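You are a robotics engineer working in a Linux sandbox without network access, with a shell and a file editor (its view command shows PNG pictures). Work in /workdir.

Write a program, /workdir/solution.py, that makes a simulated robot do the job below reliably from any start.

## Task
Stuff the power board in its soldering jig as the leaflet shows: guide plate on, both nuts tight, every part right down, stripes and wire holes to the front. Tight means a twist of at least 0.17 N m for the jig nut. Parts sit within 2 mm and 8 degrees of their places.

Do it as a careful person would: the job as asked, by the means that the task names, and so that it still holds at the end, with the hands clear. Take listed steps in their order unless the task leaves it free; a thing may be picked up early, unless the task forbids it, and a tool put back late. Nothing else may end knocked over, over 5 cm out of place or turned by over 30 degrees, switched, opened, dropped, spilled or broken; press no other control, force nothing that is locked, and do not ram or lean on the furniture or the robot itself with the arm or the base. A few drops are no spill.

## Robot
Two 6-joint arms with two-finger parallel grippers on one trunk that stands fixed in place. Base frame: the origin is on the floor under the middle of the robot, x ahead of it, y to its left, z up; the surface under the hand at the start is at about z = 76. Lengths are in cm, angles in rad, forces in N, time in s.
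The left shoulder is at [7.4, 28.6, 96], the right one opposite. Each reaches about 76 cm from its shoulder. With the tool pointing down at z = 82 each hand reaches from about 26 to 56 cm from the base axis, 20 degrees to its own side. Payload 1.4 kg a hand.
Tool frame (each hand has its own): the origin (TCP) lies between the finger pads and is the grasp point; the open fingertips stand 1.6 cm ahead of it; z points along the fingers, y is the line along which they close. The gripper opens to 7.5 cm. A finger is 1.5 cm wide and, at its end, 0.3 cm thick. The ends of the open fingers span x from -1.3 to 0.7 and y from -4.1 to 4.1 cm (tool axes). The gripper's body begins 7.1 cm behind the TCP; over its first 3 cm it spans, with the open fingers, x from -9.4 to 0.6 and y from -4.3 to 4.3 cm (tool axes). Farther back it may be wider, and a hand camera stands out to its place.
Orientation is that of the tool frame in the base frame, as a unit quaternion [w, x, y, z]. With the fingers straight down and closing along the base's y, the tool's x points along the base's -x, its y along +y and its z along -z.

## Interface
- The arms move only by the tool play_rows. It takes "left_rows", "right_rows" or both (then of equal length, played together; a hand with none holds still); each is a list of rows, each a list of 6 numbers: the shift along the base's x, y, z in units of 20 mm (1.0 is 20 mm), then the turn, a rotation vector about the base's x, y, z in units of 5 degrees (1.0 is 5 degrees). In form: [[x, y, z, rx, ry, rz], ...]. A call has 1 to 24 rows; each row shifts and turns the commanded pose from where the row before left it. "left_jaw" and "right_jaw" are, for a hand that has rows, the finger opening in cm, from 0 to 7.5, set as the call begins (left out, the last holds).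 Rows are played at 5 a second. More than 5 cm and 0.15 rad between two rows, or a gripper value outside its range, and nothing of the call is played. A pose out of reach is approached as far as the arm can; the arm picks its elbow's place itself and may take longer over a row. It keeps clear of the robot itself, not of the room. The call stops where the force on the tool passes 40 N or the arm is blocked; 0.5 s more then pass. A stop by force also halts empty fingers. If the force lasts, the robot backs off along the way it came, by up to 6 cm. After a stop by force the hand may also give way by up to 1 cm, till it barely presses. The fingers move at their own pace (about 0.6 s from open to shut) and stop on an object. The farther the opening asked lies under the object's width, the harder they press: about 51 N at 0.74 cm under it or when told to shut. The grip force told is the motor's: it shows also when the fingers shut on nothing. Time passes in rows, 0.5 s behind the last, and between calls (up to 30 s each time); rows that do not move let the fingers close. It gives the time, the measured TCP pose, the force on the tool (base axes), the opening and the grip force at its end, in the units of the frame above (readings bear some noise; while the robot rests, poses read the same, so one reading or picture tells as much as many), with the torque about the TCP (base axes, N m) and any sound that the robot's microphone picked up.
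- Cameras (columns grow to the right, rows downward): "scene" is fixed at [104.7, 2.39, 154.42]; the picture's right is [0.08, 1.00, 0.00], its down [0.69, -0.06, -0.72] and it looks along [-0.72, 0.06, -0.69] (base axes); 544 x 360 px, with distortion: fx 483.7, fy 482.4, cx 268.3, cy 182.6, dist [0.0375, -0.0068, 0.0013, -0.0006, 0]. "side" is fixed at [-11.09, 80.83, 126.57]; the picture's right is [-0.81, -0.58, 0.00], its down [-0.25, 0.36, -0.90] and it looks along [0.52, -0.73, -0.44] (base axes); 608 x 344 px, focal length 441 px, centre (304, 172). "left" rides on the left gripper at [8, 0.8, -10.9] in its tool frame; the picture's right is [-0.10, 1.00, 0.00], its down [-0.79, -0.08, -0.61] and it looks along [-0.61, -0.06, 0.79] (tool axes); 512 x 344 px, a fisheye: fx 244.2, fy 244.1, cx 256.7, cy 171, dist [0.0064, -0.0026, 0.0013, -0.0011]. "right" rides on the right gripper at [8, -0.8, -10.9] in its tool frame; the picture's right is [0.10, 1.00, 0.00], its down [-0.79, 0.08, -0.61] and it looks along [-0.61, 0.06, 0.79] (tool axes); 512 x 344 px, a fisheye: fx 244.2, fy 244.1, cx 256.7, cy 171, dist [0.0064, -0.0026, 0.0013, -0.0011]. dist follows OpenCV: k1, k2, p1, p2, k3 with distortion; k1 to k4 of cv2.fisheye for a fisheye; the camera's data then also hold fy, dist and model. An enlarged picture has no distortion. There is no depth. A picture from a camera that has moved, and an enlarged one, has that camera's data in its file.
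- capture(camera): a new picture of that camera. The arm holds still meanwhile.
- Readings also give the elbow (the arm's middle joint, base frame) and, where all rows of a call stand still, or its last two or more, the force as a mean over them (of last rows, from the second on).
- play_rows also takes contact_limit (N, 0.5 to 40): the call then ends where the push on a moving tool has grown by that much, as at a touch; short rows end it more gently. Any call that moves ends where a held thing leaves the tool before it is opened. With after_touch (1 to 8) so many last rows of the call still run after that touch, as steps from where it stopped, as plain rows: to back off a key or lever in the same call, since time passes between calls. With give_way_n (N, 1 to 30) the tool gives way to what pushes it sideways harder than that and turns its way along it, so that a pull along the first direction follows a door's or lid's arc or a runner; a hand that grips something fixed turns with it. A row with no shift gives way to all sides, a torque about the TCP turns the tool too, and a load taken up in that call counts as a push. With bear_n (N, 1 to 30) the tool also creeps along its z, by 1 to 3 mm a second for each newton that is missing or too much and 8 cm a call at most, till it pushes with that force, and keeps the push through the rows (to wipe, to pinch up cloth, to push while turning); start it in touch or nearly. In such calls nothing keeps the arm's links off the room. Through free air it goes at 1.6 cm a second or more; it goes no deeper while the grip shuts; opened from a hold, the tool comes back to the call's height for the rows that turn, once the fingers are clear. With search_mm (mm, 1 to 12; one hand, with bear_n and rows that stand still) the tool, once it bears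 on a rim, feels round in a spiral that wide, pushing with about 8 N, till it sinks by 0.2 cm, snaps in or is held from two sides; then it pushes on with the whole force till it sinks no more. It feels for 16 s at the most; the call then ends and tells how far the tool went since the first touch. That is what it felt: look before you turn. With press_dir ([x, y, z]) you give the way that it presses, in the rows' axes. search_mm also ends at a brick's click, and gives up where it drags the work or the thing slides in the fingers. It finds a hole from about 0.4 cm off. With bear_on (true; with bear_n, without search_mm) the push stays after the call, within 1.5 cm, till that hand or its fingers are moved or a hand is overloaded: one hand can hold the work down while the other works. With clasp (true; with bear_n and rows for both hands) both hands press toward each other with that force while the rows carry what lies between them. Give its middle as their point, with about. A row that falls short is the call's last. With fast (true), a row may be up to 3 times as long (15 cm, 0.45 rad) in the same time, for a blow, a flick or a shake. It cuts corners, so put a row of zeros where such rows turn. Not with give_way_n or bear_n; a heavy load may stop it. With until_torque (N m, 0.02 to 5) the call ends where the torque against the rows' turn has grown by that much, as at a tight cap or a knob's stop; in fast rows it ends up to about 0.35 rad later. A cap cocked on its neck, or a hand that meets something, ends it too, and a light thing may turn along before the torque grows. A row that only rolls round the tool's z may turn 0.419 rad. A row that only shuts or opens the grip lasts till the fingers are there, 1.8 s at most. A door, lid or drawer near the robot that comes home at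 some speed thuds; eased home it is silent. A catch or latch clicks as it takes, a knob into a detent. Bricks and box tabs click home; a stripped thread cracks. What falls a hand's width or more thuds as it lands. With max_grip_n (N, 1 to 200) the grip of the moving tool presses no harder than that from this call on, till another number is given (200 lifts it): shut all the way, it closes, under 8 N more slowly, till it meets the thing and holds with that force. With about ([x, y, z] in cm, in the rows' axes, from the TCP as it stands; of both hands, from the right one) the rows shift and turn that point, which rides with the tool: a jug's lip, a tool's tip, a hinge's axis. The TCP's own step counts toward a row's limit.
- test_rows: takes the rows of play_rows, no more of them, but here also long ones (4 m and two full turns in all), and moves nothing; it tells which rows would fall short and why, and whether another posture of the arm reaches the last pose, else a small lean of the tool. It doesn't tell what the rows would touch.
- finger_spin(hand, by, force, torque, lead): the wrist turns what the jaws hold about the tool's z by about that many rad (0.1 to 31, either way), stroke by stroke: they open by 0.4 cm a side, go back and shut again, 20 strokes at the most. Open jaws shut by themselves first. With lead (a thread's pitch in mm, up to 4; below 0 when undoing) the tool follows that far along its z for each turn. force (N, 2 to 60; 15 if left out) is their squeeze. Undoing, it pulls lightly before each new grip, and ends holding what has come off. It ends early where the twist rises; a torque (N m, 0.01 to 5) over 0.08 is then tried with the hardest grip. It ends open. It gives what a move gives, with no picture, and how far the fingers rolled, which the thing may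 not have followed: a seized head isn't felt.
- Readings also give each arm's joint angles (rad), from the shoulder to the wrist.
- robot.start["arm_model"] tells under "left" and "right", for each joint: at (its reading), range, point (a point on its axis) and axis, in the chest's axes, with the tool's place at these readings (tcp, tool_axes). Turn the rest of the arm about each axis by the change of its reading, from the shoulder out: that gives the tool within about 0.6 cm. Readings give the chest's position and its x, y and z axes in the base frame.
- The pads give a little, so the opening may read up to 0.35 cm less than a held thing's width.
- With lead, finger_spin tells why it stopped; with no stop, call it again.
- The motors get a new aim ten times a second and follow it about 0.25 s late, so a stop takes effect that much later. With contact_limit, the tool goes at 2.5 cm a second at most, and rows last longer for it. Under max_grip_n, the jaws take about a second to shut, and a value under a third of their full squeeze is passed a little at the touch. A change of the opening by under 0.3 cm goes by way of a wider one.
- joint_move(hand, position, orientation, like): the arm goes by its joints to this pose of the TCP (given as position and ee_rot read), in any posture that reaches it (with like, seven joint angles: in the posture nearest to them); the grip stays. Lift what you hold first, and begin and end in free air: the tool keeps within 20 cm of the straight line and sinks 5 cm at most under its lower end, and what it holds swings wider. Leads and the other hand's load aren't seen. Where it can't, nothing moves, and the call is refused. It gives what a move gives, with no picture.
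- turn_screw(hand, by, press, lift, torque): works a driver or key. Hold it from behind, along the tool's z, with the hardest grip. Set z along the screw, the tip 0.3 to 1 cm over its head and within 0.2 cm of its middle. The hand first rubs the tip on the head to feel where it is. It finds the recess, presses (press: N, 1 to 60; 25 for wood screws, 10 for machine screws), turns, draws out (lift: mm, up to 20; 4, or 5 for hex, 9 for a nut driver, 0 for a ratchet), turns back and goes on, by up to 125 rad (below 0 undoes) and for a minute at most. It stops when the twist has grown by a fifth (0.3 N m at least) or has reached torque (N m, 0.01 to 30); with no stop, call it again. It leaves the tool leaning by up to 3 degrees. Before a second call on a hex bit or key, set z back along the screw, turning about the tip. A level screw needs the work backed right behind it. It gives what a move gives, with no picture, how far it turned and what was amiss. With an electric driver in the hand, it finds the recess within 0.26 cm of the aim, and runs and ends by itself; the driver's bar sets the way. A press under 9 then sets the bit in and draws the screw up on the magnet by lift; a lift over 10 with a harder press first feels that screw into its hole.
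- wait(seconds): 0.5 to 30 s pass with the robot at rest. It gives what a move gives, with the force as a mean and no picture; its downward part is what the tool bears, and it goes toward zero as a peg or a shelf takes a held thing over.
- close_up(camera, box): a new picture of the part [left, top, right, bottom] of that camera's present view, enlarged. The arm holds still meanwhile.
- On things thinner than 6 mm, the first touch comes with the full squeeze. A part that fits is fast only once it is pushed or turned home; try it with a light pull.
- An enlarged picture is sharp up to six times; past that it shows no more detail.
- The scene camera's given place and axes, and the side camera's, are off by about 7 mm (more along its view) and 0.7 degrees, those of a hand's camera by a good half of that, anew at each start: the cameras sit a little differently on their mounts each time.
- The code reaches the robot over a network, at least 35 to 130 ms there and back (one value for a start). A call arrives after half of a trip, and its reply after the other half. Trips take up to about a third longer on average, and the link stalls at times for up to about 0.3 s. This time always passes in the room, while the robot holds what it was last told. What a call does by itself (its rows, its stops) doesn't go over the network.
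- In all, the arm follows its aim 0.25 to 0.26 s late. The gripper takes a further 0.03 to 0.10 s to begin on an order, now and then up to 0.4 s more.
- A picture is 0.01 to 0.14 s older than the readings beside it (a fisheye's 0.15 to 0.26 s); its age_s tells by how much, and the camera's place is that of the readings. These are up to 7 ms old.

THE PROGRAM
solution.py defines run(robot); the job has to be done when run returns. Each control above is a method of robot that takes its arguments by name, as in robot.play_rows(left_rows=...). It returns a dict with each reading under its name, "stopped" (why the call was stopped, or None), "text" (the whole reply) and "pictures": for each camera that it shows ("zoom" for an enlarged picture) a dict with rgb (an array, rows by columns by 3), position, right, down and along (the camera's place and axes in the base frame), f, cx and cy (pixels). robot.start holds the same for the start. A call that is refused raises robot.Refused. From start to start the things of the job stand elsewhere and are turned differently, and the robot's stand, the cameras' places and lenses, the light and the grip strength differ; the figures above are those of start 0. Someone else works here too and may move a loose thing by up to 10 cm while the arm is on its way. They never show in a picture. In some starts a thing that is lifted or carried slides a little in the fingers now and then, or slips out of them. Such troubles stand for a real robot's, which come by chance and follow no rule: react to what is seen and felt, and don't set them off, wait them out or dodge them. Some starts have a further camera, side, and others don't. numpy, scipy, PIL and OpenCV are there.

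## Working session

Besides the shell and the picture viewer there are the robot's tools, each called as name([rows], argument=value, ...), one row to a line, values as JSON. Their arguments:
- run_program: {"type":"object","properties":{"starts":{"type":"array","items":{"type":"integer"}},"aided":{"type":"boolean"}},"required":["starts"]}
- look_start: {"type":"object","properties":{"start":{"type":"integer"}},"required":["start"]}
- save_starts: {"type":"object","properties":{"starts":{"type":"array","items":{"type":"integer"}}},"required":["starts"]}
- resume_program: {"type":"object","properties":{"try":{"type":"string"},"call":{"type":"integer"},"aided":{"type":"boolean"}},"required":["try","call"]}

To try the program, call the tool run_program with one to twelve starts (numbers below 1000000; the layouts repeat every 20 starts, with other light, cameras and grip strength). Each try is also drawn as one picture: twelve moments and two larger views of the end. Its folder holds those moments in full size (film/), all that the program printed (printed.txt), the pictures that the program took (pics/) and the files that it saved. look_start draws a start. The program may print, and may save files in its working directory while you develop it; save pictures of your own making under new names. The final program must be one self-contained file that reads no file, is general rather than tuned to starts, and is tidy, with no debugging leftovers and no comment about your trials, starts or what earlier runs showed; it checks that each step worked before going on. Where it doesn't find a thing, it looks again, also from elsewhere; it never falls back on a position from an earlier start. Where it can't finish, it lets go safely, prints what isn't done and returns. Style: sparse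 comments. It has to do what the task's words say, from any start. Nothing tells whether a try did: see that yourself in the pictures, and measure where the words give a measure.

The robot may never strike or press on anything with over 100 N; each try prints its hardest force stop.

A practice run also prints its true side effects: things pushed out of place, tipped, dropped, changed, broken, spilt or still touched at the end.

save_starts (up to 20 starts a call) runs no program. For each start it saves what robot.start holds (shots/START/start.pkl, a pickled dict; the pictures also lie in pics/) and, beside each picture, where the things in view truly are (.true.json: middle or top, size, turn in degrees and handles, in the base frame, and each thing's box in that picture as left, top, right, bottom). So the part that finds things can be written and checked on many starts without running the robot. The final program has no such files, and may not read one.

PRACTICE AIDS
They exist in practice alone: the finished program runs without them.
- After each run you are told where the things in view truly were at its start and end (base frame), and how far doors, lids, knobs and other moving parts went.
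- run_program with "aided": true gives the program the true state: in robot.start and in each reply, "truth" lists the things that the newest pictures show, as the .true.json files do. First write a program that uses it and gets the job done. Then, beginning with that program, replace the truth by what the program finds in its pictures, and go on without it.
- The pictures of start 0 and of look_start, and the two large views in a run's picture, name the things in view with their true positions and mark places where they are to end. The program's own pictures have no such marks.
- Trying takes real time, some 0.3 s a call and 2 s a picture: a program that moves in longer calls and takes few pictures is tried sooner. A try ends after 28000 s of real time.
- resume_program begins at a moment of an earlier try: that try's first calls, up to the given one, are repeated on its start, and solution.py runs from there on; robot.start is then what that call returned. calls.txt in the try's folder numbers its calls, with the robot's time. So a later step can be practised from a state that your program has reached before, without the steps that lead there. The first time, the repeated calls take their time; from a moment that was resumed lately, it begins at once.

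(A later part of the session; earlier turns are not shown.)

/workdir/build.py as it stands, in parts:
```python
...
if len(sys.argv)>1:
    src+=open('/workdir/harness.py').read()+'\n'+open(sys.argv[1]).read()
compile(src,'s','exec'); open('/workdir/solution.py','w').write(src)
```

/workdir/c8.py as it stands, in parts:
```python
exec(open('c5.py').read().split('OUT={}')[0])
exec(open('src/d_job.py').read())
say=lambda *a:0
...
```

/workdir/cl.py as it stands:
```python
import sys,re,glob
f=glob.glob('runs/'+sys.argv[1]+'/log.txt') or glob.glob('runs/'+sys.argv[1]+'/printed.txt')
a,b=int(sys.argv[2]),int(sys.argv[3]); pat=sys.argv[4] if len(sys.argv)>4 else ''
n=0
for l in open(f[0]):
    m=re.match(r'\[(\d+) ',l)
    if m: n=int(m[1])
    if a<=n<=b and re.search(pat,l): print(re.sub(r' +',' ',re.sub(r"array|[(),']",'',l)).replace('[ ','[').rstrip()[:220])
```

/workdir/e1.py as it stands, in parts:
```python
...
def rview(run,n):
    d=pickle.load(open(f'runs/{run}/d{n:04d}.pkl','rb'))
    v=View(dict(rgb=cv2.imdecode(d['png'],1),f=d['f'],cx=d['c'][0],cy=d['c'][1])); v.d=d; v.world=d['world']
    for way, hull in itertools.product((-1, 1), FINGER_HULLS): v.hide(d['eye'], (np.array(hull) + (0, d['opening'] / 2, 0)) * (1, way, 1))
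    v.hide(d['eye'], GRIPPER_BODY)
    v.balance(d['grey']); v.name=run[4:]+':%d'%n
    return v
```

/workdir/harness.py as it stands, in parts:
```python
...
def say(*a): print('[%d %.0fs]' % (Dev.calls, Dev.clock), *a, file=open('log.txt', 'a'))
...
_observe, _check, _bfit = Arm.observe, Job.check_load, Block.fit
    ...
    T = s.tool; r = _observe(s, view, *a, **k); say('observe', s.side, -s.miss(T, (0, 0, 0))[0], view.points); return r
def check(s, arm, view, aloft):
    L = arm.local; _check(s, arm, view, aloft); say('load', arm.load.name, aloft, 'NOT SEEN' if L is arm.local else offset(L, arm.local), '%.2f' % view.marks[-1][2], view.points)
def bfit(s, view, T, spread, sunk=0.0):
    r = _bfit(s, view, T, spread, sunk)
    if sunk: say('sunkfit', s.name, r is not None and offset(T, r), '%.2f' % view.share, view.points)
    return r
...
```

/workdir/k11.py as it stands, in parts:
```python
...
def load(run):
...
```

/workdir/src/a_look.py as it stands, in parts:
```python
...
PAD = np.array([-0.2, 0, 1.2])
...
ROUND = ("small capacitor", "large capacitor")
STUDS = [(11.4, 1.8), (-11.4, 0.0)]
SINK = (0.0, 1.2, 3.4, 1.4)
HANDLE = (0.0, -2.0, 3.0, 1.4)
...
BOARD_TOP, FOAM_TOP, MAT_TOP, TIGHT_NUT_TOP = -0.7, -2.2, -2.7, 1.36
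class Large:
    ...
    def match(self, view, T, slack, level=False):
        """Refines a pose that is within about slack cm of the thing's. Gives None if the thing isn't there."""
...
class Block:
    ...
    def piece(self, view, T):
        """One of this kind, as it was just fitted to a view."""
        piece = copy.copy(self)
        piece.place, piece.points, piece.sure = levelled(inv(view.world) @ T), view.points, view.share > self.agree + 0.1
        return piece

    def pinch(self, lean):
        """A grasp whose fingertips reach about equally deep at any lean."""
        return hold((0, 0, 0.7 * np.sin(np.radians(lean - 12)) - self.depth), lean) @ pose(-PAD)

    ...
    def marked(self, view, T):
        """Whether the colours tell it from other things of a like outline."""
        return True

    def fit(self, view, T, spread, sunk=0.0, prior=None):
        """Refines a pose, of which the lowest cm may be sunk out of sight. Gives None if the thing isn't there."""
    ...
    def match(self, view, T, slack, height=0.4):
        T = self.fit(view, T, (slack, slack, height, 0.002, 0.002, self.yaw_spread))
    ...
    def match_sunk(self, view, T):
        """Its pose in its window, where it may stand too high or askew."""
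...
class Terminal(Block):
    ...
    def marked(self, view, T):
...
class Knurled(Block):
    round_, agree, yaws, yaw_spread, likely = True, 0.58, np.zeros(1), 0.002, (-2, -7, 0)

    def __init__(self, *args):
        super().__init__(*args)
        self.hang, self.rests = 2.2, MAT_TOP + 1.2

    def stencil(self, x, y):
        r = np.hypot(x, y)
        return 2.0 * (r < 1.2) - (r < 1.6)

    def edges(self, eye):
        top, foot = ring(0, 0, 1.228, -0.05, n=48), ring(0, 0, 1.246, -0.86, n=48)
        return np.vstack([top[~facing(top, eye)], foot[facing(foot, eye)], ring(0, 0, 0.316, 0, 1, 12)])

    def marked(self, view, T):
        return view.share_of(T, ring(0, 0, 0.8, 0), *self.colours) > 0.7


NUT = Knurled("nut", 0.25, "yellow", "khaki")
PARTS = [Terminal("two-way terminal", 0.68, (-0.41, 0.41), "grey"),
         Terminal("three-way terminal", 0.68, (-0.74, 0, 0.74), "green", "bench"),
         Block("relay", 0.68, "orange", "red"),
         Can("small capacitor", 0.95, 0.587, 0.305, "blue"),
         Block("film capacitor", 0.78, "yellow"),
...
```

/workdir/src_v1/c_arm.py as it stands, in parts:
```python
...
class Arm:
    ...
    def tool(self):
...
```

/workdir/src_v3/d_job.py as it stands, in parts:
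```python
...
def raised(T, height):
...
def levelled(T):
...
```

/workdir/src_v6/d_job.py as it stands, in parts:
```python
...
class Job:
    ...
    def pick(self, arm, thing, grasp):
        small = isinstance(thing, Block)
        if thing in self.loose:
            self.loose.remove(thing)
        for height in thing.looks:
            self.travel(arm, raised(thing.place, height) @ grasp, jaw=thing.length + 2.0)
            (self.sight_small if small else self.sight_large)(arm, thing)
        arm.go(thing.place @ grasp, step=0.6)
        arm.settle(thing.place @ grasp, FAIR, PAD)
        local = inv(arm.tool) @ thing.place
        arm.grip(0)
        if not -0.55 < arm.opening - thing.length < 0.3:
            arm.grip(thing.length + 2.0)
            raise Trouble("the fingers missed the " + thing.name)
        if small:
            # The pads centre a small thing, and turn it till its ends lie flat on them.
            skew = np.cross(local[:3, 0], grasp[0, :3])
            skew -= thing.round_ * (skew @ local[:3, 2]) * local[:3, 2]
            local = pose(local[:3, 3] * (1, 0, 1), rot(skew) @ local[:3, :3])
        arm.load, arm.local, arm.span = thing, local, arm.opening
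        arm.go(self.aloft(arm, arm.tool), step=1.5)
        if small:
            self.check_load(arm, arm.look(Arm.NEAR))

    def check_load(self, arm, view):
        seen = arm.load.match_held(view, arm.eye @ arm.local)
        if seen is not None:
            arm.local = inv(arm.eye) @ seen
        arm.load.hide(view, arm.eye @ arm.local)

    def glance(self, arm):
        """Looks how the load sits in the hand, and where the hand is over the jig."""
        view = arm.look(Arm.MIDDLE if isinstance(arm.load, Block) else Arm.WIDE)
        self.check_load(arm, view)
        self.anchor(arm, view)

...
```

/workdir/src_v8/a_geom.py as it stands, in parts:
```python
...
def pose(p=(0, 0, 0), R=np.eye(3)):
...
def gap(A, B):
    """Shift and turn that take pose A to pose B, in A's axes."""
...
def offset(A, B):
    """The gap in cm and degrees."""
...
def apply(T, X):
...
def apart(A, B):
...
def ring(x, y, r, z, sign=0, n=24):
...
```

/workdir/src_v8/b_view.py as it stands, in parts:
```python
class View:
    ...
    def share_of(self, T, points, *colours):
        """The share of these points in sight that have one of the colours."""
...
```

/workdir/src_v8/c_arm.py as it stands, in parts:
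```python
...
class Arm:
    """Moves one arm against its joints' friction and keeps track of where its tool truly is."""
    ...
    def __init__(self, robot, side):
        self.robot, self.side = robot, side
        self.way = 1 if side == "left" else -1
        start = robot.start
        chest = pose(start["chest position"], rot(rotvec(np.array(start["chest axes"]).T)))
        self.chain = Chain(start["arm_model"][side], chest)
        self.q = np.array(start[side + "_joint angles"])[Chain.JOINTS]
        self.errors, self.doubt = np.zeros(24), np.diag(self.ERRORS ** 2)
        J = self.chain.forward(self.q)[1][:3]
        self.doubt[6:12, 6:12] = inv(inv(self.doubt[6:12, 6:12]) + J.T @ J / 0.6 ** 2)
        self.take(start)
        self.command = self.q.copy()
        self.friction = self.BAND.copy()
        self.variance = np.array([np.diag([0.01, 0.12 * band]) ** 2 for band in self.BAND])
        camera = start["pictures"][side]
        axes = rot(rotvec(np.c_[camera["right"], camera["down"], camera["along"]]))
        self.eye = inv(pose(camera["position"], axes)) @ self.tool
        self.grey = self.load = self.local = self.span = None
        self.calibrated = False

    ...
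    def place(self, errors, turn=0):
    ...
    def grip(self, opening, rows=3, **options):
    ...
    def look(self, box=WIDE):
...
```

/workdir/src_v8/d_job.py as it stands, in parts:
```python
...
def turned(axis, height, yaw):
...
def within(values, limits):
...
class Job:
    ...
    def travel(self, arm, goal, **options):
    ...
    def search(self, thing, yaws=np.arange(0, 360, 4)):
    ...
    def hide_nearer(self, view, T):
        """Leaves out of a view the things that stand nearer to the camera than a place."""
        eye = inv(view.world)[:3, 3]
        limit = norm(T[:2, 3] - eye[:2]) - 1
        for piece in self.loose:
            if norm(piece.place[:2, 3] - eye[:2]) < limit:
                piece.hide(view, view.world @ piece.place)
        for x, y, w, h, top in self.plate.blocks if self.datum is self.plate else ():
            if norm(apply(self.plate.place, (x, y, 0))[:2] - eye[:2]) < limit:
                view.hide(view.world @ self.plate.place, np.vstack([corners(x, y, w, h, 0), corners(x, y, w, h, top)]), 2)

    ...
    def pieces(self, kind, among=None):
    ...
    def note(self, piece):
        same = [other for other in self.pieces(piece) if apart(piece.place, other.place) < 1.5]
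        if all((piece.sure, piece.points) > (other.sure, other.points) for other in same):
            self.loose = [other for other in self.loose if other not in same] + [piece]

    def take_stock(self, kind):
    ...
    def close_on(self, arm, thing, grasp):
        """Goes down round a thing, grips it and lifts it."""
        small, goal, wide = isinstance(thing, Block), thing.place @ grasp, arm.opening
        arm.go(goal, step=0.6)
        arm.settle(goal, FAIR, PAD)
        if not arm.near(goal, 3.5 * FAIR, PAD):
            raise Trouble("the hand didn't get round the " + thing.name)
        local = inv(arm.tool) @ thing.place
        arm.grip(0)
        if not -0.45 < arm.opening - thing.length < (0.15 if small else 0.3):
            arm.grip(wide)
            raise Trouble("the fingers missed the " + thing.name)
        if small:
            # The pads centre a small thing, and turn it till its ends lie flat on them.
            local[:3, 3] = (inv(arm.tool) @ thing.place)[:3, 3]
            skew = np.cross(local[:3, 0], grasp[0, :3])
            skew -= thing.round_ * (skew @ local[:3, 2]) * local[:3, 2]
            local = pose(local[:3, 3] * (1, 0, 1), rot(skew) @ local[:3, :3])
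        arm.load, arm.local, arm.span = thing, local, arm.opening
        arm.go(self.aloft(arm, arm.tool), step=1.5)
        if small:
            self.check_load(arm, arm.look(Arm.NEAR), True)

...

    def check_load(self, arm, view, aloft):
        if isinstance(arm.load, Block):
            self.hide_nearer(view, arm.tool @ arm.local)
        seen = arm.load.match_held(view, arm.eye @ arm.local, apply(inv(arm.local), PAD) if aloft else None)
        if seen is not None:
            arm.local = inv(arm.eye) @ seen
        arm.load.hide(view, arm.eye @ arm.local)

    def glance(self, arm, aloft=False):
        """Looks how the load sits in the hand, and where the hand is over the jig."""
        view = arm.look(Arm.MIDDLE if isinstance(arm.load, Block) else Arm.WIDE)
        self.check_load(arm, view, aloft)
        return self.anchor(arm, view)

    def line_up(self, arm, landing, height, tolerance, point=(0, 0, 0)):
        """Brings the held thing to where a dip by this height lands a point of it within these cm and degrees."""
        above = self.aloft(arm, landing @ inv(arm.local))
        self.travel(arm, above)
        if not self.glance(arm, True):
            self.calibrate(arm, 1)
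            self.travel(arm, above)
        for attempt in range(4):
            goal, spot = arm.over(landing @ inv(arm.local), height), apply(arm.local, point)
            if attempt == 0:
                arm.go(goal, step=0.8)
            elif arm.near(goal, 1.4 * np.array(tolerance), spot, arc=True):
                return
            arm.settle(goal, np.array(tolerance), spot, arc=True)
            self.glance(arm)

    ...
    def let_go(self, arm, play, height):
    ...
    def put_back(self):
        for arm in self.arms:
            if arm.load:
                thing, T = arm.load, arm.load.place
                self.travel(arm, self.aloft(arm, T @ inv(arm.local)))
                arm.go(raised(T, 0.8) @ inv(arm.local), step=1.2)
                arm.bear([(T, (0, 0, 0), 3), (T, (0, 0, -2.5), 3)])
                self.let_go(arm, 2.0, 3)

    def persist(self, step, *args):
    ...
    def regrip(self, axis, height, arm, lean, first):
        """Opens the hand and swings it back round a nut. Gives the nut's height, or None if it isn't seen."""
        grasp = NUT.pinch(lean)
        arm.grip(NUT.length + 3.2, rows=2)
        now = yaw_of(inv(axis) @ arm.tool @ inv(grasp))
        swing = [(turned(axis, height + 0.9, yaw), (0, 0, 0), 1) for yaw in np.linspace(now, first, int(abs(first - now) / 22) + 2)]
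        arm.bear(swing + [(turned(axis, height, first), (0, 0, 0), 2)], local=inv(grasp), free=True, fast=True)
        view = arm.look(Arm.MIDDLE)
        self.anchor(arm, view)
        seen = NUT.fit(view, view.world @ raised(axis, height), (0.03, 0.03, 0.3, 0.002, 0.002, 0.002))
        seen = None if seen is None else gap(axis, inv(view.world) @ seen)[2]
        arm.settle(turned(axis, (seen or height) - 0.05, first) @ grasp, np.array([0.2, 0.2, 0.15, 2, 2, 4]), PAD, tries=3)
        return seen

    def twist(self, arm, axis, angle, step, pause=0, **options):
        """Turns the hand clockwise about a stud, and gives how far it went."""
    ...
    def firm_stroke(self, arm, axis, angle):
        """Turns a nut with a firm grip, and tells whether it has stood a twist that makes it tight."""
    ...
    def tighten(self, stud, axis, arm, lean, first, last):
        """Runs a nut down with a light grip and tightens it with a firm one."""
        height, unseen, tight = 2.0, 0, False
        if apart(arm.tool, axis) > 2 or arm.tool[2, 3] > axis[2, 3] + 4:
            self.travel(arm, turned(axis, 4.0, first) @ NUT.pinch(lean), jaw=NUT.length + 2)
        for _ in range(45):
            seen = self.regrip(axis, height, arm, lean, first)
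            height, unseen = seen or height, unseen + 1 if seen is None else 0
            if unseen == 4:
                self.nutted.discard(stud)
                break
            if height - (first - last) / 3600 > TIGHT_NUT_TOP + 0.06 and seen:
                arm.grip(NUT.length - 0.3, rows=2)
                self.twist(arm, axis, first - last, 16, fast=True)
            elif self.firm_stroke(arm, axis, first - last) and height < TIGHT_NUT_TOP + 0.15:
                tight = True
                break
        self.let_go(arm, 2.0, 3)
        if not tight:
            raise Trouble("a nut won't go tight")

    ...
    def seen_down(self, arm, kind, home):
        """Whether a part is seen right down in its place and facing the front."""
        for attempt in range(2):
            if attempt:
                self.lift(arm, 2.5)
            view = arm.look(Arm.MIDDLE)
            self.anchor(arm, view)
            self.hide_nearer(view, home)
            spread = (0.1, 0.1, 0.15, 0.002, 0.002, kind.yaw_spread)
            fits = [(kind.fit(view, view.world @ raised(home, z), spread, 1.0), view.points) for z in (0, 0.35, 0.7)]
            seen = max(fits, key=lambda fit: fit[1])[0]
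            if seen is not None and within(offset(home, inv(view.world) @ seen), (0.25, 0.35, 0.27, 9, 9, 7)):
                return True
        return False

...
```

```bash
cd /workdir; python - <<'E'
def edit(p):
    global s
    s=open(p).read()
def rep(a,b,cnt=1):
    global s
    assert s.count(a)==cnt,(a,s.count(a))
    s=s.replace(a,b)
p='src/a_look.py'; edit(p)
rep('''        piece.place, piece.points, piece.sure = levelled(inv(view.world) @ T), view.points, view.share > self.agree + 0.1
''','''        piece.place, piece.sure = levelled(inv(view.world) @ T), view.share > self.agree + 0.1
        piece.merit = (piece.sure, round(view.share, 1), view.points)
''')
rep("True, 0.58, np.zeros(1)","True, 0.72, np.zeros(1)")
rep('''        return view.share_of(T, ring(0, 0, 0.8, 0), *self.colours) > 0.7
''','''        return view.share_of(T, ring(0, 0, 0.8, 0), *self.colours) > 0.7

    def height_on(self, view, axis, guess):
        """Its height on a stud, or None if it isn't seen there."""
        spread = (0.03, 0.03, 0.3, 0.002, 0.002, 0.002)
        T, share = view.fit(view.world @ raised(axis, guess), self.edges, spread, (7, 3, 2, 1.5), least=3)
        return gap(axis, inv(view.world) @ T)[2] if share > 0.55 and self.marked(view, T) else None
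''')
open(p,'w').write(s)
p='src/c_arm.py'; edit(p)
rep("self.grey = self.load = self.local = self.span = None","self.grey = self.load = self.local = self.gripped = self.span = None")
open(p,'w').write(s)
p='src/d_job.py'; edit(p)
rep('''            if norm(piece.place[:2, 3] - eye[:2]) < limit:
                piece.hide''','''            if piece.sure and norm(piece.place[:2, 3] - eye[:2]) < limit and apart(piece.place, T) > 2.5:
                piece.hide''')
rep('''        same = [other for other in self.pieces(piece) if apart(piece.place, other.place) < 1.5]
        if all((piece.sure, piece.points) > (other.sure, other.points) for other in same):
            self.loose = [other for other in self.loose if other not in same] + [piece]
''','''        """Of the things seen at one place, keeps the best seen."""
        rivals = [other for other in self.loose if apart(piece.place, other.place) < 1.8]
        if all(piece.merit > other.merit for other in rivals):
            self.loose = [other for other in self.loose if other not in rivals] + [piece]
''')
rep("        arm.load, arm.local, arm.span = thing, local, arm.opening\n","        arm.load, arm.local, arm.gripped, arm.span = thing, local, local, arm.opening\n")
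rep("self.check_load(arm, arm.look(Arm.NEAR), True)","self.check_load(arm, arm.look(Arm.NEAR))")
rep("def check_load(self, arm, view, aloft):","def check_load(self, arm, view):")
rep("arm.eye @ arm.local, apply(inv(arm.local), PAD) if aloft else None)","arm.eye @ arm.local, arm.eye @ arm.gripped)")
rep("def glance(self, arm, aloft=False):","def glance(self, arm):")
rep("self.check_load(arm, view, aloft)","self.check_load(arm, view)")
rep("if not self.glance(arm, True):","if not self.glance(arm):")
rep('''        seen = NUT.fit(view, view.world @ raised(axis, height), (0.03, 0.03, 0.3, 0.002, 0.002, 0.002))
        seen = None if seen is None else gap(axis, inv(view.world) @ seen)[2]
''','''        seen = NUT.height_on(view, axis, height)
''')
rep('''            self.hide_nearer(view, home)
            spread = (0.1, 0.1, 0.15, 0.002, 0.002, kind.yaw_spread)
            fits = [(kind.fit(view, view.world @ raised(home, z), spread, 1.0), view.points) for z in (0, 0.35, 0.7)]
            seen = max(fits, key=lambda fit: fit[1])[0]
            if seen is not None and within(offset(home, inv(view.world) @ seen), (0.25, 0.35, 0.27, 9, 9, 7)):
''','''            self.hide_nearer(view, home)
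            seen = kind.match_sunk(view, view.world @ home)
            if seen is not None and within(offset(home, inv(view.world) @ seen), (0.25, 0.35, 0.27, 5, 5, 7)):
''')
open(p,'w').write(s)
p='harness.py'; edit(p)
rep('''def check(s, arm, view, aloft):
    L = arm.local; _check(s, arm, view, aloft); say('load', arm.load.name, aloft, 'NOT SEEN' if L is arm.local else offset(L, arm.local)''','''def check(s, arm, view):
    L = arm.local; _check(s, arm, view); say('load', arm.load.name, True, 'NOT SEEN' if L is arm.local else offset(arm.gripped, arm.local)''')
rep('''def bfit(s, view, T, spread, sunk=0.0):
    r = _bfit(s, view, T, spread, sunk)''','''def bfit(s, view, T, spread, sunk=0.0, prior=None):
    r = _bfit(s, view, T, spread, sunk, prior)''')
open(p,'w').write(s)
E
cat > n6.py <<'E'
exec(open('e1.py').read())
import re
np.set_printoptions(precision=2)
A=[]
for run in sorted(glob.glob('runs/028_*')):
    run=run[5:]; out=[]
    for l in open(f'runs/{run}/log.txt'):
        m=re.match(r'\[(\d+) \d+s\] (\w+) ?(.*)',l)
        if not m: continue
        if m[2]=='STEP' and m[3].startswith('nut'): stud=eval(m[3][4:])[0]; h=2.0; out.append('|')
        if m[2]=='anchor': last=int(m[1])
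        if m[2]=='regrip':
            v=rview(run,last); axis=v.d['plate']@pose((*stud,0))
            s=NUT.height_on(v,axis,h); h=s or h
            out.append('None' if s is None else '%.2f'%s); A.append(v.share)
            if s and m[3]!='None': out[-1]+='(%+d)'%round((s-float(m[3]))*100)
    print(run[-2:],*out)
print(np.percentile(A,[0,1,5,50]))
E
python n6.py
```

```text
22 | 1.96(+0) 1.93(+0) 1.90(+0) 1.86(+0) 1.83(+1) 1.81(+1) 1.78(+1) 1.74(+0) 1.71(+0) 1.68(+0) 1.65(+0) 1.63(+0) 1.60(+0) 1.57(+0) 1.54(+0) 1.51(+0) 1.48(+0) 1.44(+0) 1.43(+1) 1.39(+1) | 1.92(+0) 1.86(+0) 1.80(+0) 1.73(+0) 1.67(+0) 1.62(+0) 1.56(+0) 1.49(+0) 1.43(+0) 1.37(+0)
23 | 1.94(+0) 1.91(+0) 1.88(+0) 1.84(+0) 1.80(+0) 1.77(+0) 1.74(+0) 1.70(+0) 1.67(+0) 1.63(+0) 1.60(+0) 1.56(+0) 1.52(+0) 1.48(+0) 1.45(+0) 1.42(+0) 1.38(+0) | 1.94(+0) 1.88(+0) 1.82(+0) 1.76(+0) 1.70(+0) 1.64(+0) 1.57(+0) 1.51(+0) 1.46(+0) 1.39(+0)
24 | 1.95(+0) 1.91(+0) 1.88(+0) 1.84(+0) 1.81(+0) 1.77(+0) 1.74(+0) 1.70(+0) 1.67(+0) 1.63(+0) 1.60(+0) 1.57(+0) 1.53(+0) 1.50(+1) 1.46(+0) 1.43(+0) 1.39(+0) | 1.94(+0) 1.89(+0) 1.82(+0) 1.77(+0) 1.71(+0) 1.65(+0) 1.59(+0) 1.53(+0) 1.47(+0) 1.40(+0)
25 | 1.93(+0) 1.89(+0) 1.86(+0) 1.83(+0) 1.79(+0) 1.76(+0) 1.73(+0) 1.69(+0) 1.65(+0) 1.61(+0) 1.58(+0) 1.55(+0) 1.51(+0) 1.48(+0) 1.44(+0) 1.41(+0) 1.37(+0) | 1.94(+0) 1.88(+0) 1.81(+0) 1.75(+0) 1.69(+0) 1.64(+0) 1.57(+0) 1.51(+0) 1.44(+0) 1.39(+0)
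26 | 1.95(+0) 1.91(+0) 1.88(+0) 1.84(+0) 1.81(+0) 1.77(+0) 1.74(+0) 1.70(+0) 1.67(+0) 1.64(+0) 1.61(+0) 1.57(+0) 1.55(+0) 1.50(+0) 1.46(+0) 1.43(+0) 1.39(+1) | 1.95 1.89 1.84 1.78
27 | 1.98(+0) 1.94(+0) 1.93 1.90 1.87 1.83 |
28 | 1.96(+0) 1.92(+0) 1.89(+0) 1.84(+0) 1.81(+0) 1.78(+0) 1.75(+0) 1.71(+1) 1.67(+1) 1.64(+0) 1.61(+1) 1.58(+0) 1.54(+0) 1.50(+0) 1.47(+0) 1.44(+0) 1.41(+0) 1.39(+1) | 1.95(+0) 1.90(+0) 1.83(+0) 1.77(+0) 1.71(+0) 1.65(+0) 1.60(+0) 1.53(+0) 1.49(+0) 1.42(+0)
29 | 1.95(+0) 1.92(+0) 1.88(+0) 1.85(+0) 1.81(+0) 1.77(+1) 1.74(+0) 1.70(+0) 1.66(+0) 1.63(+0) 1.59(+0) 1.56(+0) 1.52(+0) 1.49(+0) 1.44(+0) 1.41(+0) 1.38(+0) | 1.96(+0) 1.90(+0) 1.84(+0) 1.77(+0) 1.71(+0) 1.66(+0) 1.59(+0) 1.53(+0) 1.47(+0) 1.41(+0)
30 | 1.95(+0) 1.92(+0) 1.88(+0) 1.85(+0) 1.82(+0) 1.77(+0) 1.74(+0) 1.70(+0) 1.67(+0) 1.64(+0) 1.60(+0) 1.57(+0) 1.53(+0) 1.50(+0) 1.45(+0) 1.42(+1) | 1.94(+0) 1.88(+0) 1.82(+0) 1.75(+0) 1.69(+0) 1.64(+0) 1.58(+0) 1.52(+0) 1.44(+0) 1.39(+0)
31 | 1.95(+0) 1.91(+0) 1.88(+0) 1.85(+0) 1.81(+0) 1.78(+0) 1.75(+0) 1.72(+0) 1.68(+0) 1.65(+0) 1.61(+0) 1.58(+0) 1.54(+0) 1.51(+0) 1.48(+0) 1.45(+0) 1.41(+0) 1.38(+0) 1.37 | 1.93(+0) 1.87(+0) 1.81(+0) 1.74(+0) 1.69(+0) 1.63(+0) 1.57(+0) 1.51(+0) 1.44(+0) 1.38(+0)
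32 | 1.95(+0) 1.92(+0) 1.88(+0) 1.85(+0) 1.82(+0) 1.78(+0) 1.75(+0) 1.73(+0) 1.68(+0) 1.64(+0) 1.62(+0) 1.58(+0) 1.55(+0) 1.51(+0) 1.48(+0) 1.45(+0) 1.42(+0) 1.38(+0) | 1.95(+0) 1.88(+0) 1.83(+0) 1.77(+0) 1.71(+0) 1.63(+0) 1.59(+0) 1.51(+0) 1.47 1.40(+0)
33 | 1.95(+0) 1.91(+0) 1.88(+0) 1.84(+0) 1.82(+0) 1.78(+0) 1.75(+0) 1.72(+0) 1.68(+0) 1.66(+0) 1.62(+0) 1.58(+0) 1.56(+0) 1.52(+0) 1.48(+0) 1.44(+0) 1.41(+0) 1.38(+0) 1.38(+0) | 1.96(+0) 1.90(+0) 1.83(+0) 1.78(+0) 1.72(+0) 1.65(+0) 1.59(+0) 1.53(+0) 1.46(+0) 1.40(+0)
[0.72 0.77 0.83 0.95]
```

```bash
cd /workdir; python - <<'E'
p='src/d_job.py'; s=open(p).read()
a=s.index('        height, unseen, tight = 2.0, 0, False'); b=s.index('        self.let_go(arm, 2.0, 3)\n        if not tight')
s=s[:a]+'''        height, stroke, lost, tight = 2.0, first - last, 0, False
        if apart(arm.tool, axis) > 2 or arm.tool[2, 3] > axis[2, 3] + 4:
            self.travel(arm, turned(axis, 4.0, first) @ NUT.pinch(lean), jaw=NUT.length + 2)
        for _ in range(45):
            seen = self.regrip(axis, height, arm, lean, first)
            height = seen or height
            after = max(height - PITCH * stroke / 360, TIGHT_NUT_TOP)
            if seen and after > TIGHT_NUT_TOP + 0.06:
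                arm.grip(NUT.length - 0.3, rows=2)
                self.twist(arm, axis, stroke, 16, fast=True)
            elif self.firm_stroke(arm, axis, stroke):
                after, tight = height, height < TIGHT_NUT_TOP + 0.15
            height, lost = after, 0 if seen or arm.squeeze > 10 else lost + 1
            if lost == 3:
                self.nutted.discard(stud)
            if tight or lost == 3:
                break
'''+s[b:]
open(p,'w').write(s)
p='src/a_look.py'; s=open(p).read()
s=s.replace("STUDS = [(11.4, 1.8), (-11.4, 0.0)]\n","STUDS, PITCH = [(11.4, 1.8), (-11.4, 0.0)], 0.1\n")
open(p,'w').write(s)
E
cat > n7.py <<'E'
import re,glob,collections,sys
D=collections.defaultdict(list)
for f in sorted(glob.glob('runs/%s_*/log.txt'%sys.argv[1])):
    for l in open(f):
        m=re.match(r'\[(\d+) \d+s\] (\w+) ?(.*)',l)
        if not m: continue
        if m[2]=='STEP': key=m[3]; D[key].append([f[14:16],'','']) 
        if m[2]=='best_way': D[key][-1][1]=''.join(re.match(r"\((\d+), '(.)",m[3]).groups())
        if m[2]=='lower_in': D[key][-1][2]+='Y' if 'True' in m[3][:10] else 'n'
        if m[2]=='seen_down' and 'False' in m[3]: D[key][-1][2]+='!'
for k,v in D.items():
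    if any(x[2] for x in v): print(re.sub('[(),]','',k).ljust(28),*[(x[1]+':'+x[2]).ljust(10) for x in v])
E
python n7.py 028; python n7.py 027; python n7.py 026
```

```text
two-way terminal -7.2 -5.1   12l:Y      12l:Y      12l:Y      12l:Y      15l:Y      12l:Y      12l:Y      12l:Y      12l:Y      12l:Y      12l:Y      12l:Y     
three-way terminal -2.4 -5.1 30l:nY     30l:Y      33l:Y      30l:Y      33l:nnnnnnY 27l:Y      30l:Y      27l:Y      27l:nnY    30l:Y      30l:nY     27r:Y     
three-way terminal 2.4 -5.1  18r:Y      15r:Y      18r:Y      15r:Y      18r:Y      15r:Y      18r:Y      15r:Y      15r:Y      15r:Y      15r:Y      15r:Y     
three-way terminal 7.2 -5.1  12r:Y      12r:Y      12r:Y      12r:Y      12r:Y      12r:Y      12r:Y      12r:Y      12r:Y      12r:Y      12r:Y      12r:Y     
relay -8.0 -2.2              18l:Y      18l:nY     24l:Y      21l:Y      24l:Y      18l:Y      18l:Y      18l:Y      18l:Y      18l:Y      21l:Y      21l:Y     
relay -4.4 -2.2              36l:Y      39l:Y      42l:nnY    39l:Y      42l:nnY    36l:nnY    39l:Y      36l:Y      36l:Y      39l:Y      39l:Y      39l:nnY   
relay 4.4 -2.2               21r:Y      15r:Y      18r:Y      18r:Y      18r:Y      18r:Y      18r:Y      18r:Y      18r:Y      15r:Y      18r:Y      15r:Y     
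relay 8.0 -2.2               12r:Y      12r:Y      12r:Y      12r:Y      12r:Y      12r:Y      12r:Y      12r:Y      12r:Y      12r:Y      12r:Y      12r:Y     
small capacitor 4.4 1.0      27r:nY     24r:Y      27r:Y      24r:nY     27r:Y      24r:Y      27r:Y      24r:Y      24r:Y      24r:nY     24r:Y      24r:Y     
small capacitor 7.8 1.0      21r:Y      15r:Y      21r:Y      18r:Y      21r:Y      18r:Y      18r:Y      18r:Y      18r:Y      15r:Y      18r:Y      15r:Y     
film capacitor -8.0 0.6      30l:Y      30l:Y      33l:Y      33l:Y      33l:Y      30l:Y      30l:Y      27l:Y      27l:nY     30l:Y      30l:Y      30l:Y     
film capacitor -4.2 0.6      45l:Y      48l:Y      51l:nnnnY  51l:Y      51l:       45l:nnY    45l:nnY    45l:nY     45l:nY     48l:Y      48l:nnnnnnY 48l:nY    
ring choke -2.0 4.8          51r:Y      45r:Y      48r:Y      48r:Y      48r:Y      48r:Y      48r:Y      48r:Y      48r:Y      48r:Y      48r:Y      45r:Y     
transformer -7.2 4.0         42l:Y      39l:Y      45l:Y      42l:Y      45l:nY     39l:Y      39l:Y      39l:Y      39l:Y      39l:Y      42l:Y      42l:Y     
large capacitor 3.0 4.5      39r:Y      33r:Y      36r:Y      36r:Y      36r:Y      36r:Y      36r:Y      36r:Y      36r:Y      33r:Y      36r:Y      33r:Y     
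large capacitor 7.4 4.5      30r:Y      24r:Y      30r:Y      27r:Y      30r:Y      27r:Y      27r:Y      27r:Y      27r:Y      24r:Y      27r:Y      24r:Y     
two-way terminal -7.2 -5.1   12l:Y      12l:Y     
three-way terminal -2.4 -5.1 30l:nnnnY  33l:Y     
three-way terminal 2.4 -5.1  15r:Y      15r:Y     
three-way terminal 7.2 -5.1  12r:Y      12r:Y     
relay -8.0 -2.2              18l:Y      21l:nnnnnnnn
relay -4.4 -2.2              39l:nY     42l:Y     
relay 4.4 -2.2               15r:Y      18r:Y     
relay 8.0 -2.2               12r:Y      12r:Y     
small capacitor 4.4 1.0      21r:Y      24r:nnY   
small capacitor 7.8 1.0      15r:Y      18r:Y     
film capacitor -8.0 0.6      30l:Y      33l:Y     
film capacitor -4.2 0.6      48l:Y      51l:nY    
ring choke -2.0 4.8          45r:Y      48r:Y     
transformer -7.2 4.0         :          42l:Y     
large capacitor 3.0 4.5      33r:nY     36r:Y     
large capacitor 7.4 4.5      24r:Y      27r:Y     
```

```bash
cd /workdir; grep -n "STEP film capacitor ((-4.2" runs/028_start{32,24,27,28,29,30,33}/log.txt | cut -c1-80; python cl.py 028_start32 650 756 'load|creep|lower_in|observe|anchor False|bear' | cut -c1-130
```

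```text
runs/028_start32/log.txt:1145:[649 1037s] STEP film capacitor ((-4.2, 0.6),)
runs/028_start24/log.txt:1232:[682 1071s] STEP film capacitor ((-4.2, 0.6),)
runs/028_start27/log.txt:2083:[1358 2445s] STEP film capacitor ((-4.2, 0.6),)
runs/028_start28/log.txt:1071:[605 959s] STEP film capacitor ((-4.2, 0.6),)
runs/028_start29/log.txt:1142:[655 1014s] STEP film capacitor ((-4.2, 0.6),)
runs/028_start30/log.txt:1162:[630 990s] STEP film capacitor ((-4.2, 0.6),)
runs/028_start33/log.txt:1224:[656 1082s] STEP film capacitor ((-4.2, 0.6),)
[651 1041s] anchor False
[653 1043s] anchor False
[658 1049s] load film capacitor True [0.02 -0.22 0.01 0.22 -0.02 -0.06] 0.93 51
[660 1052s] load film capacitor True [-0.02 0.45 -0.13 -5.97 -0.18 0.03] 0.57 34
[660 1052s] observe left [-0.01 -0.03 -0.04 0.09 0.06 -0.13] 74
[664 1057s] load film capacitor False [0.01 0. 0. -0.18 0.02 0. ] 1.00 32
[664 1057s] anchor False
[666 1060s] creep [-0.09 -0.11 -0.02 -0.19 -0. 0.13] F [-2.7 0.3 5. ]
[667 1063s] creep [-0.04 0.28 0.16 0.02 1.11 0.51] F [-0.7 -1.9 2.4]
[668 1065s] bear 2 F [-0.2 -0.6 -0.8] Tz -0.01 None
[669 1067s] creep [-0.03 -0.08 0.47 0.11 0.19 0.65] F [-6.9 4. 15. ]
[670 1067s] load film capacitor False [0. 0. 0. -0.09 0.03 -0. ] 1.00 31
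[670 1067s] anchor False
[670 1067s] lower_in np.False_ 12 False
[673 1070s] load film capacitor True [-0.01 -0.05 -0. -0.01 0.09 -0.02] 0.96 54
[673 1070s] observe left [0.01 -0.16 0.11 -0.23 -0.13 -0.15] 146
[676 1074s] load film capacitor False [-0.01 -0.01 0. 0. -0.06 0.03] 1.00 56
[676 1074s] observe left [-0.11 0.06 -0.17 0.21 0.28 -0.07] 50
[679 1078s] creep [0.03 0.11 0.29 -0.13 -0.91 -0.32] F [-3.7 1. 3.4]
[680 1081s] creep [-0.12 0.07 0.37 0.77 0.67 0.34] F [0.9 -1.6 0.9]
[681 1083s] bear 2 F [0. -0.8 6.9] Tz -0.06 None
[682 1085s] creep [-0.28 0.19 0.66 0.39 -0.25 0.57] F [-5.5 1.5 12.9]
[682 1085s] lower_in np.False_ 11 False
[685 1088s] load film capacitor True [-0. 0.08 0. 0. -0.04 0.04] 1.00 56
[685 1088s] anchor False
[687 1092s] observe left [-0. 0.02 0.06 -0. -0.08 0.13] 152
[693 1100s] load film capacitor False [-0.1 -0.03 -0. -0.05 0.05 -0.02] 1.00 31
[693 1100s] anchor False
[695 1104s] creep [-0.1 0.07 0.06 0.76 -0.61 -0.04] F [-3.5 1.1 5.9]
[696 1107s] creep [0.06 0.15 -0. -0.03 0.29 -0.06] F [1.2 -2.8 1.8]
[697 1109s] bear 2 F [-0.5 -0.4 -1.5] Tz -0.04 None
[698 1110s] creep [-0.22 0.02 0.57 0.53 0.41 0.44] F [-7.1 2.9 14.4]
[699 1110s] load film capacitor False [-0.03 -0.01 -0. -0.04 0.02 -0. ] 1.00 35
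[699 1110s] anchor False
[699 1110s] lower_in np.False_ 16 True
[702 1114s] load film capacitor True [0.15 -0.05 -0. -0.03 0.01 0.01] 0.91 51
[702 1114s] observe left [0.1 -0.05 0.15 -0.16 -0.25 0.04] 126
[705 1117s] load film capacitor False [-0.02 0.01 -0. 0.02 -0.02 0.02] 1.00 56
[705 1117s] observe left [-0.14 -0.02 -0.18 0.07 0.3 -0.09] 47
[707 1119s] load film capacitor False [0. 0.02 -0. 0.03 0.09 -0.02] 0.96 54
[707 1119s] observe left [0.01 0. 0.01 -0.01 -0.01 0.01] 47
[710 1124s] creep [-0.04 0.3 0.3 -0.08 -0.83 0.2 ] F [-3.7 0.8 3.8]
[711 1126s] creep [-0.1 0.12 0.28 0.37 0.35 0.74] F [-2.1 -2.8 1.8]
[712 1128s] bear 2 F [-1.5 -0.3 7.4] Tz -0.03 None
[713 1130s] creep [-0.4 0.15 0.66 0.24 0.27 0.71] F [-8.4 2.6 14.2]
[713 1130s] lower_in np.False_ 13 False
[716 1133s] load film capacitor True [0.01 -0. 0. 0.01 -0.04 0.03] 0.96 54
[716 1133s] observe left [-0.01 -0.07 0.03 -0.12 -0.01 -0.04] 142
[718 1135s] load film capacitor False [-0. 0.22 0. -0.06 0.07 -0.03] 0.86 48
[718 1135s] observe left [-0.15 0.04 -0.2 0.13 0.34 -0.04] 45
[719 1137s] creep [-0.27 -0.02 0.17 -1.13 -0.33 0.41] F [-3.3 1.6 2.8]
[720 1140s] creep [-0.07 0.39 0.43 0.74 0.58 0.6 ] F [-1.7 -2. 0.7]
[721 1142s] bear 2 F [0.9 -0.1 4.7] Tz -0.07 None
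[722 1144s] creep [-0.21 0.36 0.71 0.37 -0.65 0.34] F [-1.9 1.9 8.5]
[722 1144s] lower_in np.False_ 8 False
[725 1147s] load film capacitor True [-0.01 -0.16 -0. 0.06 -0.04 0.03] 1.00 56
[725 1147s] anchor False
[727 1150s] observe left [0.06 -0.02 0.08 -0.08 -0.22 0.12] 151
[730 1156s] load film capacitor False [-0.01 0.1 -0. -0.04 0.02 0. ] 0.97 33
[730 1156s] anchor False
[733 1161s] creep [-0.09 0.16 0.14 0.6 -0.57 0.15] F [-3.3 1. 6.4]
[734 1164s] creep [0.07 0.12 -0.13 -0.44 0.32 0.04] F [-1. -1. 1.8]
[735 1166s] bear 2 F [-3.2 -1.6 -0.6] Tz 0.0 None
[736 1168s] creep [-0.01 0.11 0.52 0.59 0.22 0.31] F [-7.2 2.9 15.1]
[737 1168s] load film capacitor False [0. 0. -0. -0.01 0.01 -0. ] 1.00 31
[737 1168s] anchor False
[737 1168s] lower_in np.False_ 14 True
[740 1171s] load film capacitor True [0.02 -0.12 -0. 0.05 -0.03 0.02] 1.00 56
[740 1171s] anchor False
[742 1175s] observe left [-0.01 -0.05 0.07 -0.09 -0.11 0.04] 151
[746 1182s] load film capacitor False [0.02 -0.05 -0. -0.04 0.02 0. ] 0.94 31
[746 1182s] anchor False
[748 1186s] creep [-0.07 0.02 0.16 0.87 -0.51 0.41] F [-0.9 0.7 4.3]
[749 1188s] creep [0.02 0.06 -0.13 0.16 0.48 0.52] F [1.1 -2.4 -1.5]
[750 1190s] bear 2 F [3. -2.6 -4.8] Tz 0.06 None
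[751 1192s] creep [-0.04 -0.2 0.01 -0.09 0.08 0.3 ] F [-0.6 0.7 9.4]
[751 1192s] lower_in np.True_ 13 True
[755 1196s] anchor False
```

```bash
cd /workdir; python cl.py 028_start24 683 760 'load|creep|lower_in|observe|anchor False' | cut -c1-110; echo; python cl.py 028_start28 606 655 'load|creep|lower_in|observe|anchor False' | cut -c1-110
```

```text
[684 1076s] anchor False
[686 1077s] anchor False
[691 1083s] load film capacitor True [-0.07 -0.02 -0.12 -3.18 -0.63 -0.06] 0.93 53
[693 1087s] load film capacitor True [0.02 0.01 -0.01 -0.02 -0.04 -0.02] 0.96 50
[693 1087s] observe left [0.03 0.09 0.03 0.04 -0.04 0.12] 139
[695 1089s] load film capacitor False [0.02 0. 0. 0.05 0. 0.01] 0.94 49
[695 1089s] observe left [-0.12 -0.05 -0.16 0.07 0.26 -0.16] 46
[698 1093s] creep [-0.04 0.06 0.3 -0.36 -0.2 0.03] F [-3.5 2.5 3.9]
[699 1096s] creep [-0.21 -0.02 0.24 0.36 1.33 0.81] F [-4.4 -1. 1.2]
[701 1100s] creep [-0.41 0.14 0.77 0.37 0.53 1.03] F [-7.3 2.3 14.2]
[701 1100s] lower_in np.False_ 10 False
[704 1102s] load film capacitor True [0.01 0.01 -0. 0.02 0.04 -0. ] 0.98 51
[704 1102s] observe left [-0.01 -0. 0.1 -0.06 -0.06 -0. ] 137
[707 1106s] load film capacitor False [0. 0.08 0.01 -0.01 0.25 -0.04] 0.87 47
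[707 1106s] observe left [-0.1 0.05 -0.22 0.18 0.31 -0.06] 50
[709 1109s] creep [0.01 0.07 0.34 -0.36 -0.33 -0.71] F [-1.1 0.5 2.5]
[710 1111s] creep [0.03 0.07 0.33 -0.38 -0.41 -0.71] F [-3.6 0.8 4.6]
[711 1112s] creep [0.03 0.07 0.33 -0.38 -0.41 -0.71] F [-3.9 2.1 4.5]
[712 1114s] creep [-0.11 0.09 0.36 0.6 1.23 -0.13] F [-1.6 -2.5 1.1]
[714 1118s] creep [-0.42 0.23 0.81 0.55 -0.03 0.65] F [-6. 2. 11.6]
[714 1118s] lower_in False 12 False
[717 1121s] load film capacitor True [0.01 -0.08 -0. 0.01 -0.06 -0. ] 0.94 50
[717 1121s] observe left [0.02 0.05 0. 0.18 0.01 -0.01] 42
[721 1125s] load film capacitor False [-0.01 0.17 -0.01 -0.05 0. 0.01] 1.00 32
[721 1125s] anchor False
[723 1127s] load film capacitor False [0.03 -0.09 0. -0.05 -0.02 0. ] 1.00 31
[723 1127s] anchor False
[725 1131s] creep [-0.01 0. 0.12 0.58 -0.44 -0.1 ] F [-1.2 0.3 3.7]
[726 1133s] creep [0.11 0.02 0.02 -0.39 0.72 -0.31] F [0. -2.2 2.4]
[728 1137s] creep [-0.06 0.07 0.67 0.73 -0.01 0.41] F [-7.1 2.5 14.3]
[728 1137s] lower_in np.False_ 13 True
[731 1140s] load film capacitor True [-0.03 -0.08 -0. 0.04 0. -0. ] 1.00 52
[731 1140s] observe left [0.08 0.01 0.09 -0.12 -0.16 0.13] 127
[735 1144s] load film capacitor False [-0.01 -0.06 0.01 0.05 0.11 -0.02] 0.98 53
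[735 1144s] observe left [-0.11 0.04 -0.17 0.2 0.26 -0.1 ] 46
[738 1149s] creep [-0.12 0. 0.37 -0.22 0.13 -0.23] F [-5.8 2.3 4. ]
[739 1150s] creep [-0.02 0.05 0.33 -0.2 -0.09 -0.38] F [-3.4 1.6 5.1]
[740 1152s] creep [-0.01 0.05 0.32 -0.19 -0.18 -0.32] F [-5.6 2.9 5.7]
[741 1154s] creep [-0.18 -0.13 0.18 0.24 1.42 0.31] F [-3.2 -1.5 3.1]
[743 1158s] creep [-0.54 0.04 0.82 0.14 0.31 1.23] F [-8.5 2.7 15.1]
[743 1158s] lower_in False 14 False
[746 1161s] load film capacitor True [-0.04 -0.07 0. -0.04 0.08 -0.04] 0.89 48
[746 1161s] observe left [0.18 -0.1 0.25 -0.2 -0.45 -0.01] 131
[749 1164s] load film capacitor False [0.05 0.25 0. 0.02 0.02 0.03] 0.83 45
[749 1164s] anchor False
[751 1165s] load film capacitor False [0.01 -0.12 -0. 0.03 0.2 -0.03] 0.96 52
[751 1165s] anchor False
[753 1169s] creep [-0.13 0.06 0.28 -0.57 0. 0.04] F [-2. 0.9 3.7]
[754 1171s] creep [0.08 -0.16 0.07 -0.41 0.59 0.17] F [-2.3 -2.9 1.5]
[756 1175s] creep [-0.05 -0.07 0.2 -0.55 -0.22 0.14] F [-4.3 2.4 10.3]
[756 1175s] lower_in np.True_ 12 False
[760 1179s] observe left [-0.01 0.08 -0.02 0.22 0.08 -0.02] 55

[607 964s] anchor False
[609 966s] anchor False
[611 967s] anchor False
[613 969s] anchor False
[617 975s] load film capacitor True [-0.04 -0.31 0.19 -0.11 -0.05 0.12] 0.89 49
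[619 978s] load film capacitor True [0. 0.07 -0.03 -0.3 -0.07 0.04] 1.00 52
[619 978s] observe left [0.01 0.01 0.04 0.04 -0.03 -0.01] 78
[621 981s] load film capacitor False [0.01 0.1 -0.01 -0. 0.03 -0.02] 0.96 44
[621 981s] anchor False
[624 986s] creep [0.02 0.15 0.31 0.19 -0.9 -0.21] F [-2.8 1. 5. ]
[625 987s] creep [0.07 0.18 0.28 0.25 -1.02 -0.29] F [-3.8 1.2 6.8]
[626 988s] creep [0.06 0.15 0.24 0.2 -1. -0.29] F [-4.6 1.3 6.4]
[627 991s] creep [0.13 0.09 0.02 -0.73 0.19 -0.72] F [0. -1.5 1.5]
[629 994s] creep [0.01 0.2 0.71 0.7 -0.17 -0.36] F [-6. 3. 11.7]
[629 994s] lower_in np.False_ 12 False
[632 997s] load film capacitor True [-0. -0.09 0.01 -0.12 0.01 0.02] 1.00 52
[632 997s] observe left [-0.01 0.06 -0.09 0.13 0.15 0.02] 96
[635 1001s] load film capacitor False [0.01 0.11 -0.02 0.04 0. 0.02] 0.94 34
[635 1001s] anchor False
[637 1004s] creep [-0.04 0.21 0.28 0.74 -0.94 0.41] F [-2.4 1. 4.8]
[638 1006s] creep [-0.01 0.15 0.2 0.6 -1.09 0.45] F [-3.9 2.3 5.8]
[639 1008s] creep [0.11 0.25 0.04 0.05 -0.14 0.16] F [1.5 -2.8 1.3]
[641 1012s] creep [-0.06 0.18 0.7 0.59 0. 0.2 ] F [-7. 1.7 13.2]
[641 1012s] lower_in np.False_ 11 False
[644 1014s] load film capacitor True [-0.03 -0.13 0.02 -0.08 -0.04 0.06] 0.96 50
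[644 1014s] observe left [0.3 -0.05 0.28 -0.17 -0.64 0.15] 173
[647 1018s] load film capacitor False [0.06 0.03 -0. 0.04 0.04 0.02] 0.87 45
[647 1018s] anchor False
[649 1021s] creep [-0.1 0.16 0.34 -0.21 -0.19 0.13] F [-3.5 1.3 4.3]
[650 1023s] creep [0.19 -0.11 0.15 -0.13 0.26 0. ] F [-1.7 -2.2 1.9]
[652 1027s] creep [-0.17 -0.04 0.3 -0.42 -0.17 0.11] F [-4.6 2.2 11.5]
[652 1027s] lower_in np.True_ 10 True
```

```bash
cd /workdir; cat > n8.py <<'E'
import re,glob,collections,sys,numpy as np
np.set_printoptions(precision=2,suppress=True,linewidth=200)
SH=[-0.1,-0.1,-0.1,0.05,-0.25,0.05,-0.25,0.2,-0.4,-0.1]
D=collections.defaultdict(list)
vec=lambda s: np.array(re.search(r'\[([^\]]*)\]',s)[1].split(),float)
for f in sorted(sum([glob.glob('runs/%s_*/log.txt'%r) for r in sys.argv[1:]],[])):
    for l in open(f):
        m=re.match(r'\[(\d+) \d+s\] (\w+) ?(.*)',l)
        if not m: continue
        if m[2]=='STEP': key=re.sub('[(),]','',m[3]); k=0; cr=[]
        if m[2]=='best_way': way=''.join(re.match(r"\((\d+), '(.)",m[3]).groups())
        if m[2]=='creep': cr.append(vec(m[3]))
        if m[2]=='lower_in':
            if 'True' in m[3][:10]: D[key].append((way,k,cr[-1][:3]+(0,SH[k%10],-0.1),cr[0][2]))
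            k+=1; cr=[]
for k,v in D.items():
    X=np.array([x[2] for x in v]); print(k.ljust(28),v[0][0],'mean',X.mean(0),'sd',X.std(0),'y:',*['%.2f%s'%(x[2][1],'*'*(x[1]>0)) for x in v])
E
python n8.py 028
```

```text
Traceback (most recent call last):
  File "/workdir/n8.py", line 12, in <module>
    if m[2]=='creep': cr.append(vec(m[3]))
                                ~~~^^^^^^
  File "/workdir/n8.py", line 5, in <lambda>
    vec=lambda s: np.array(re.search(r'\[([^\]]*)\]',s)[1].split(),float)
                  ~~~~~~~~^^^^^^^^^^^^^^^^^^^^^^^^^^^^^^^^^^^^^^^^^^^^^^^
ValueError: could not convert string to float: '-0.18,'
```

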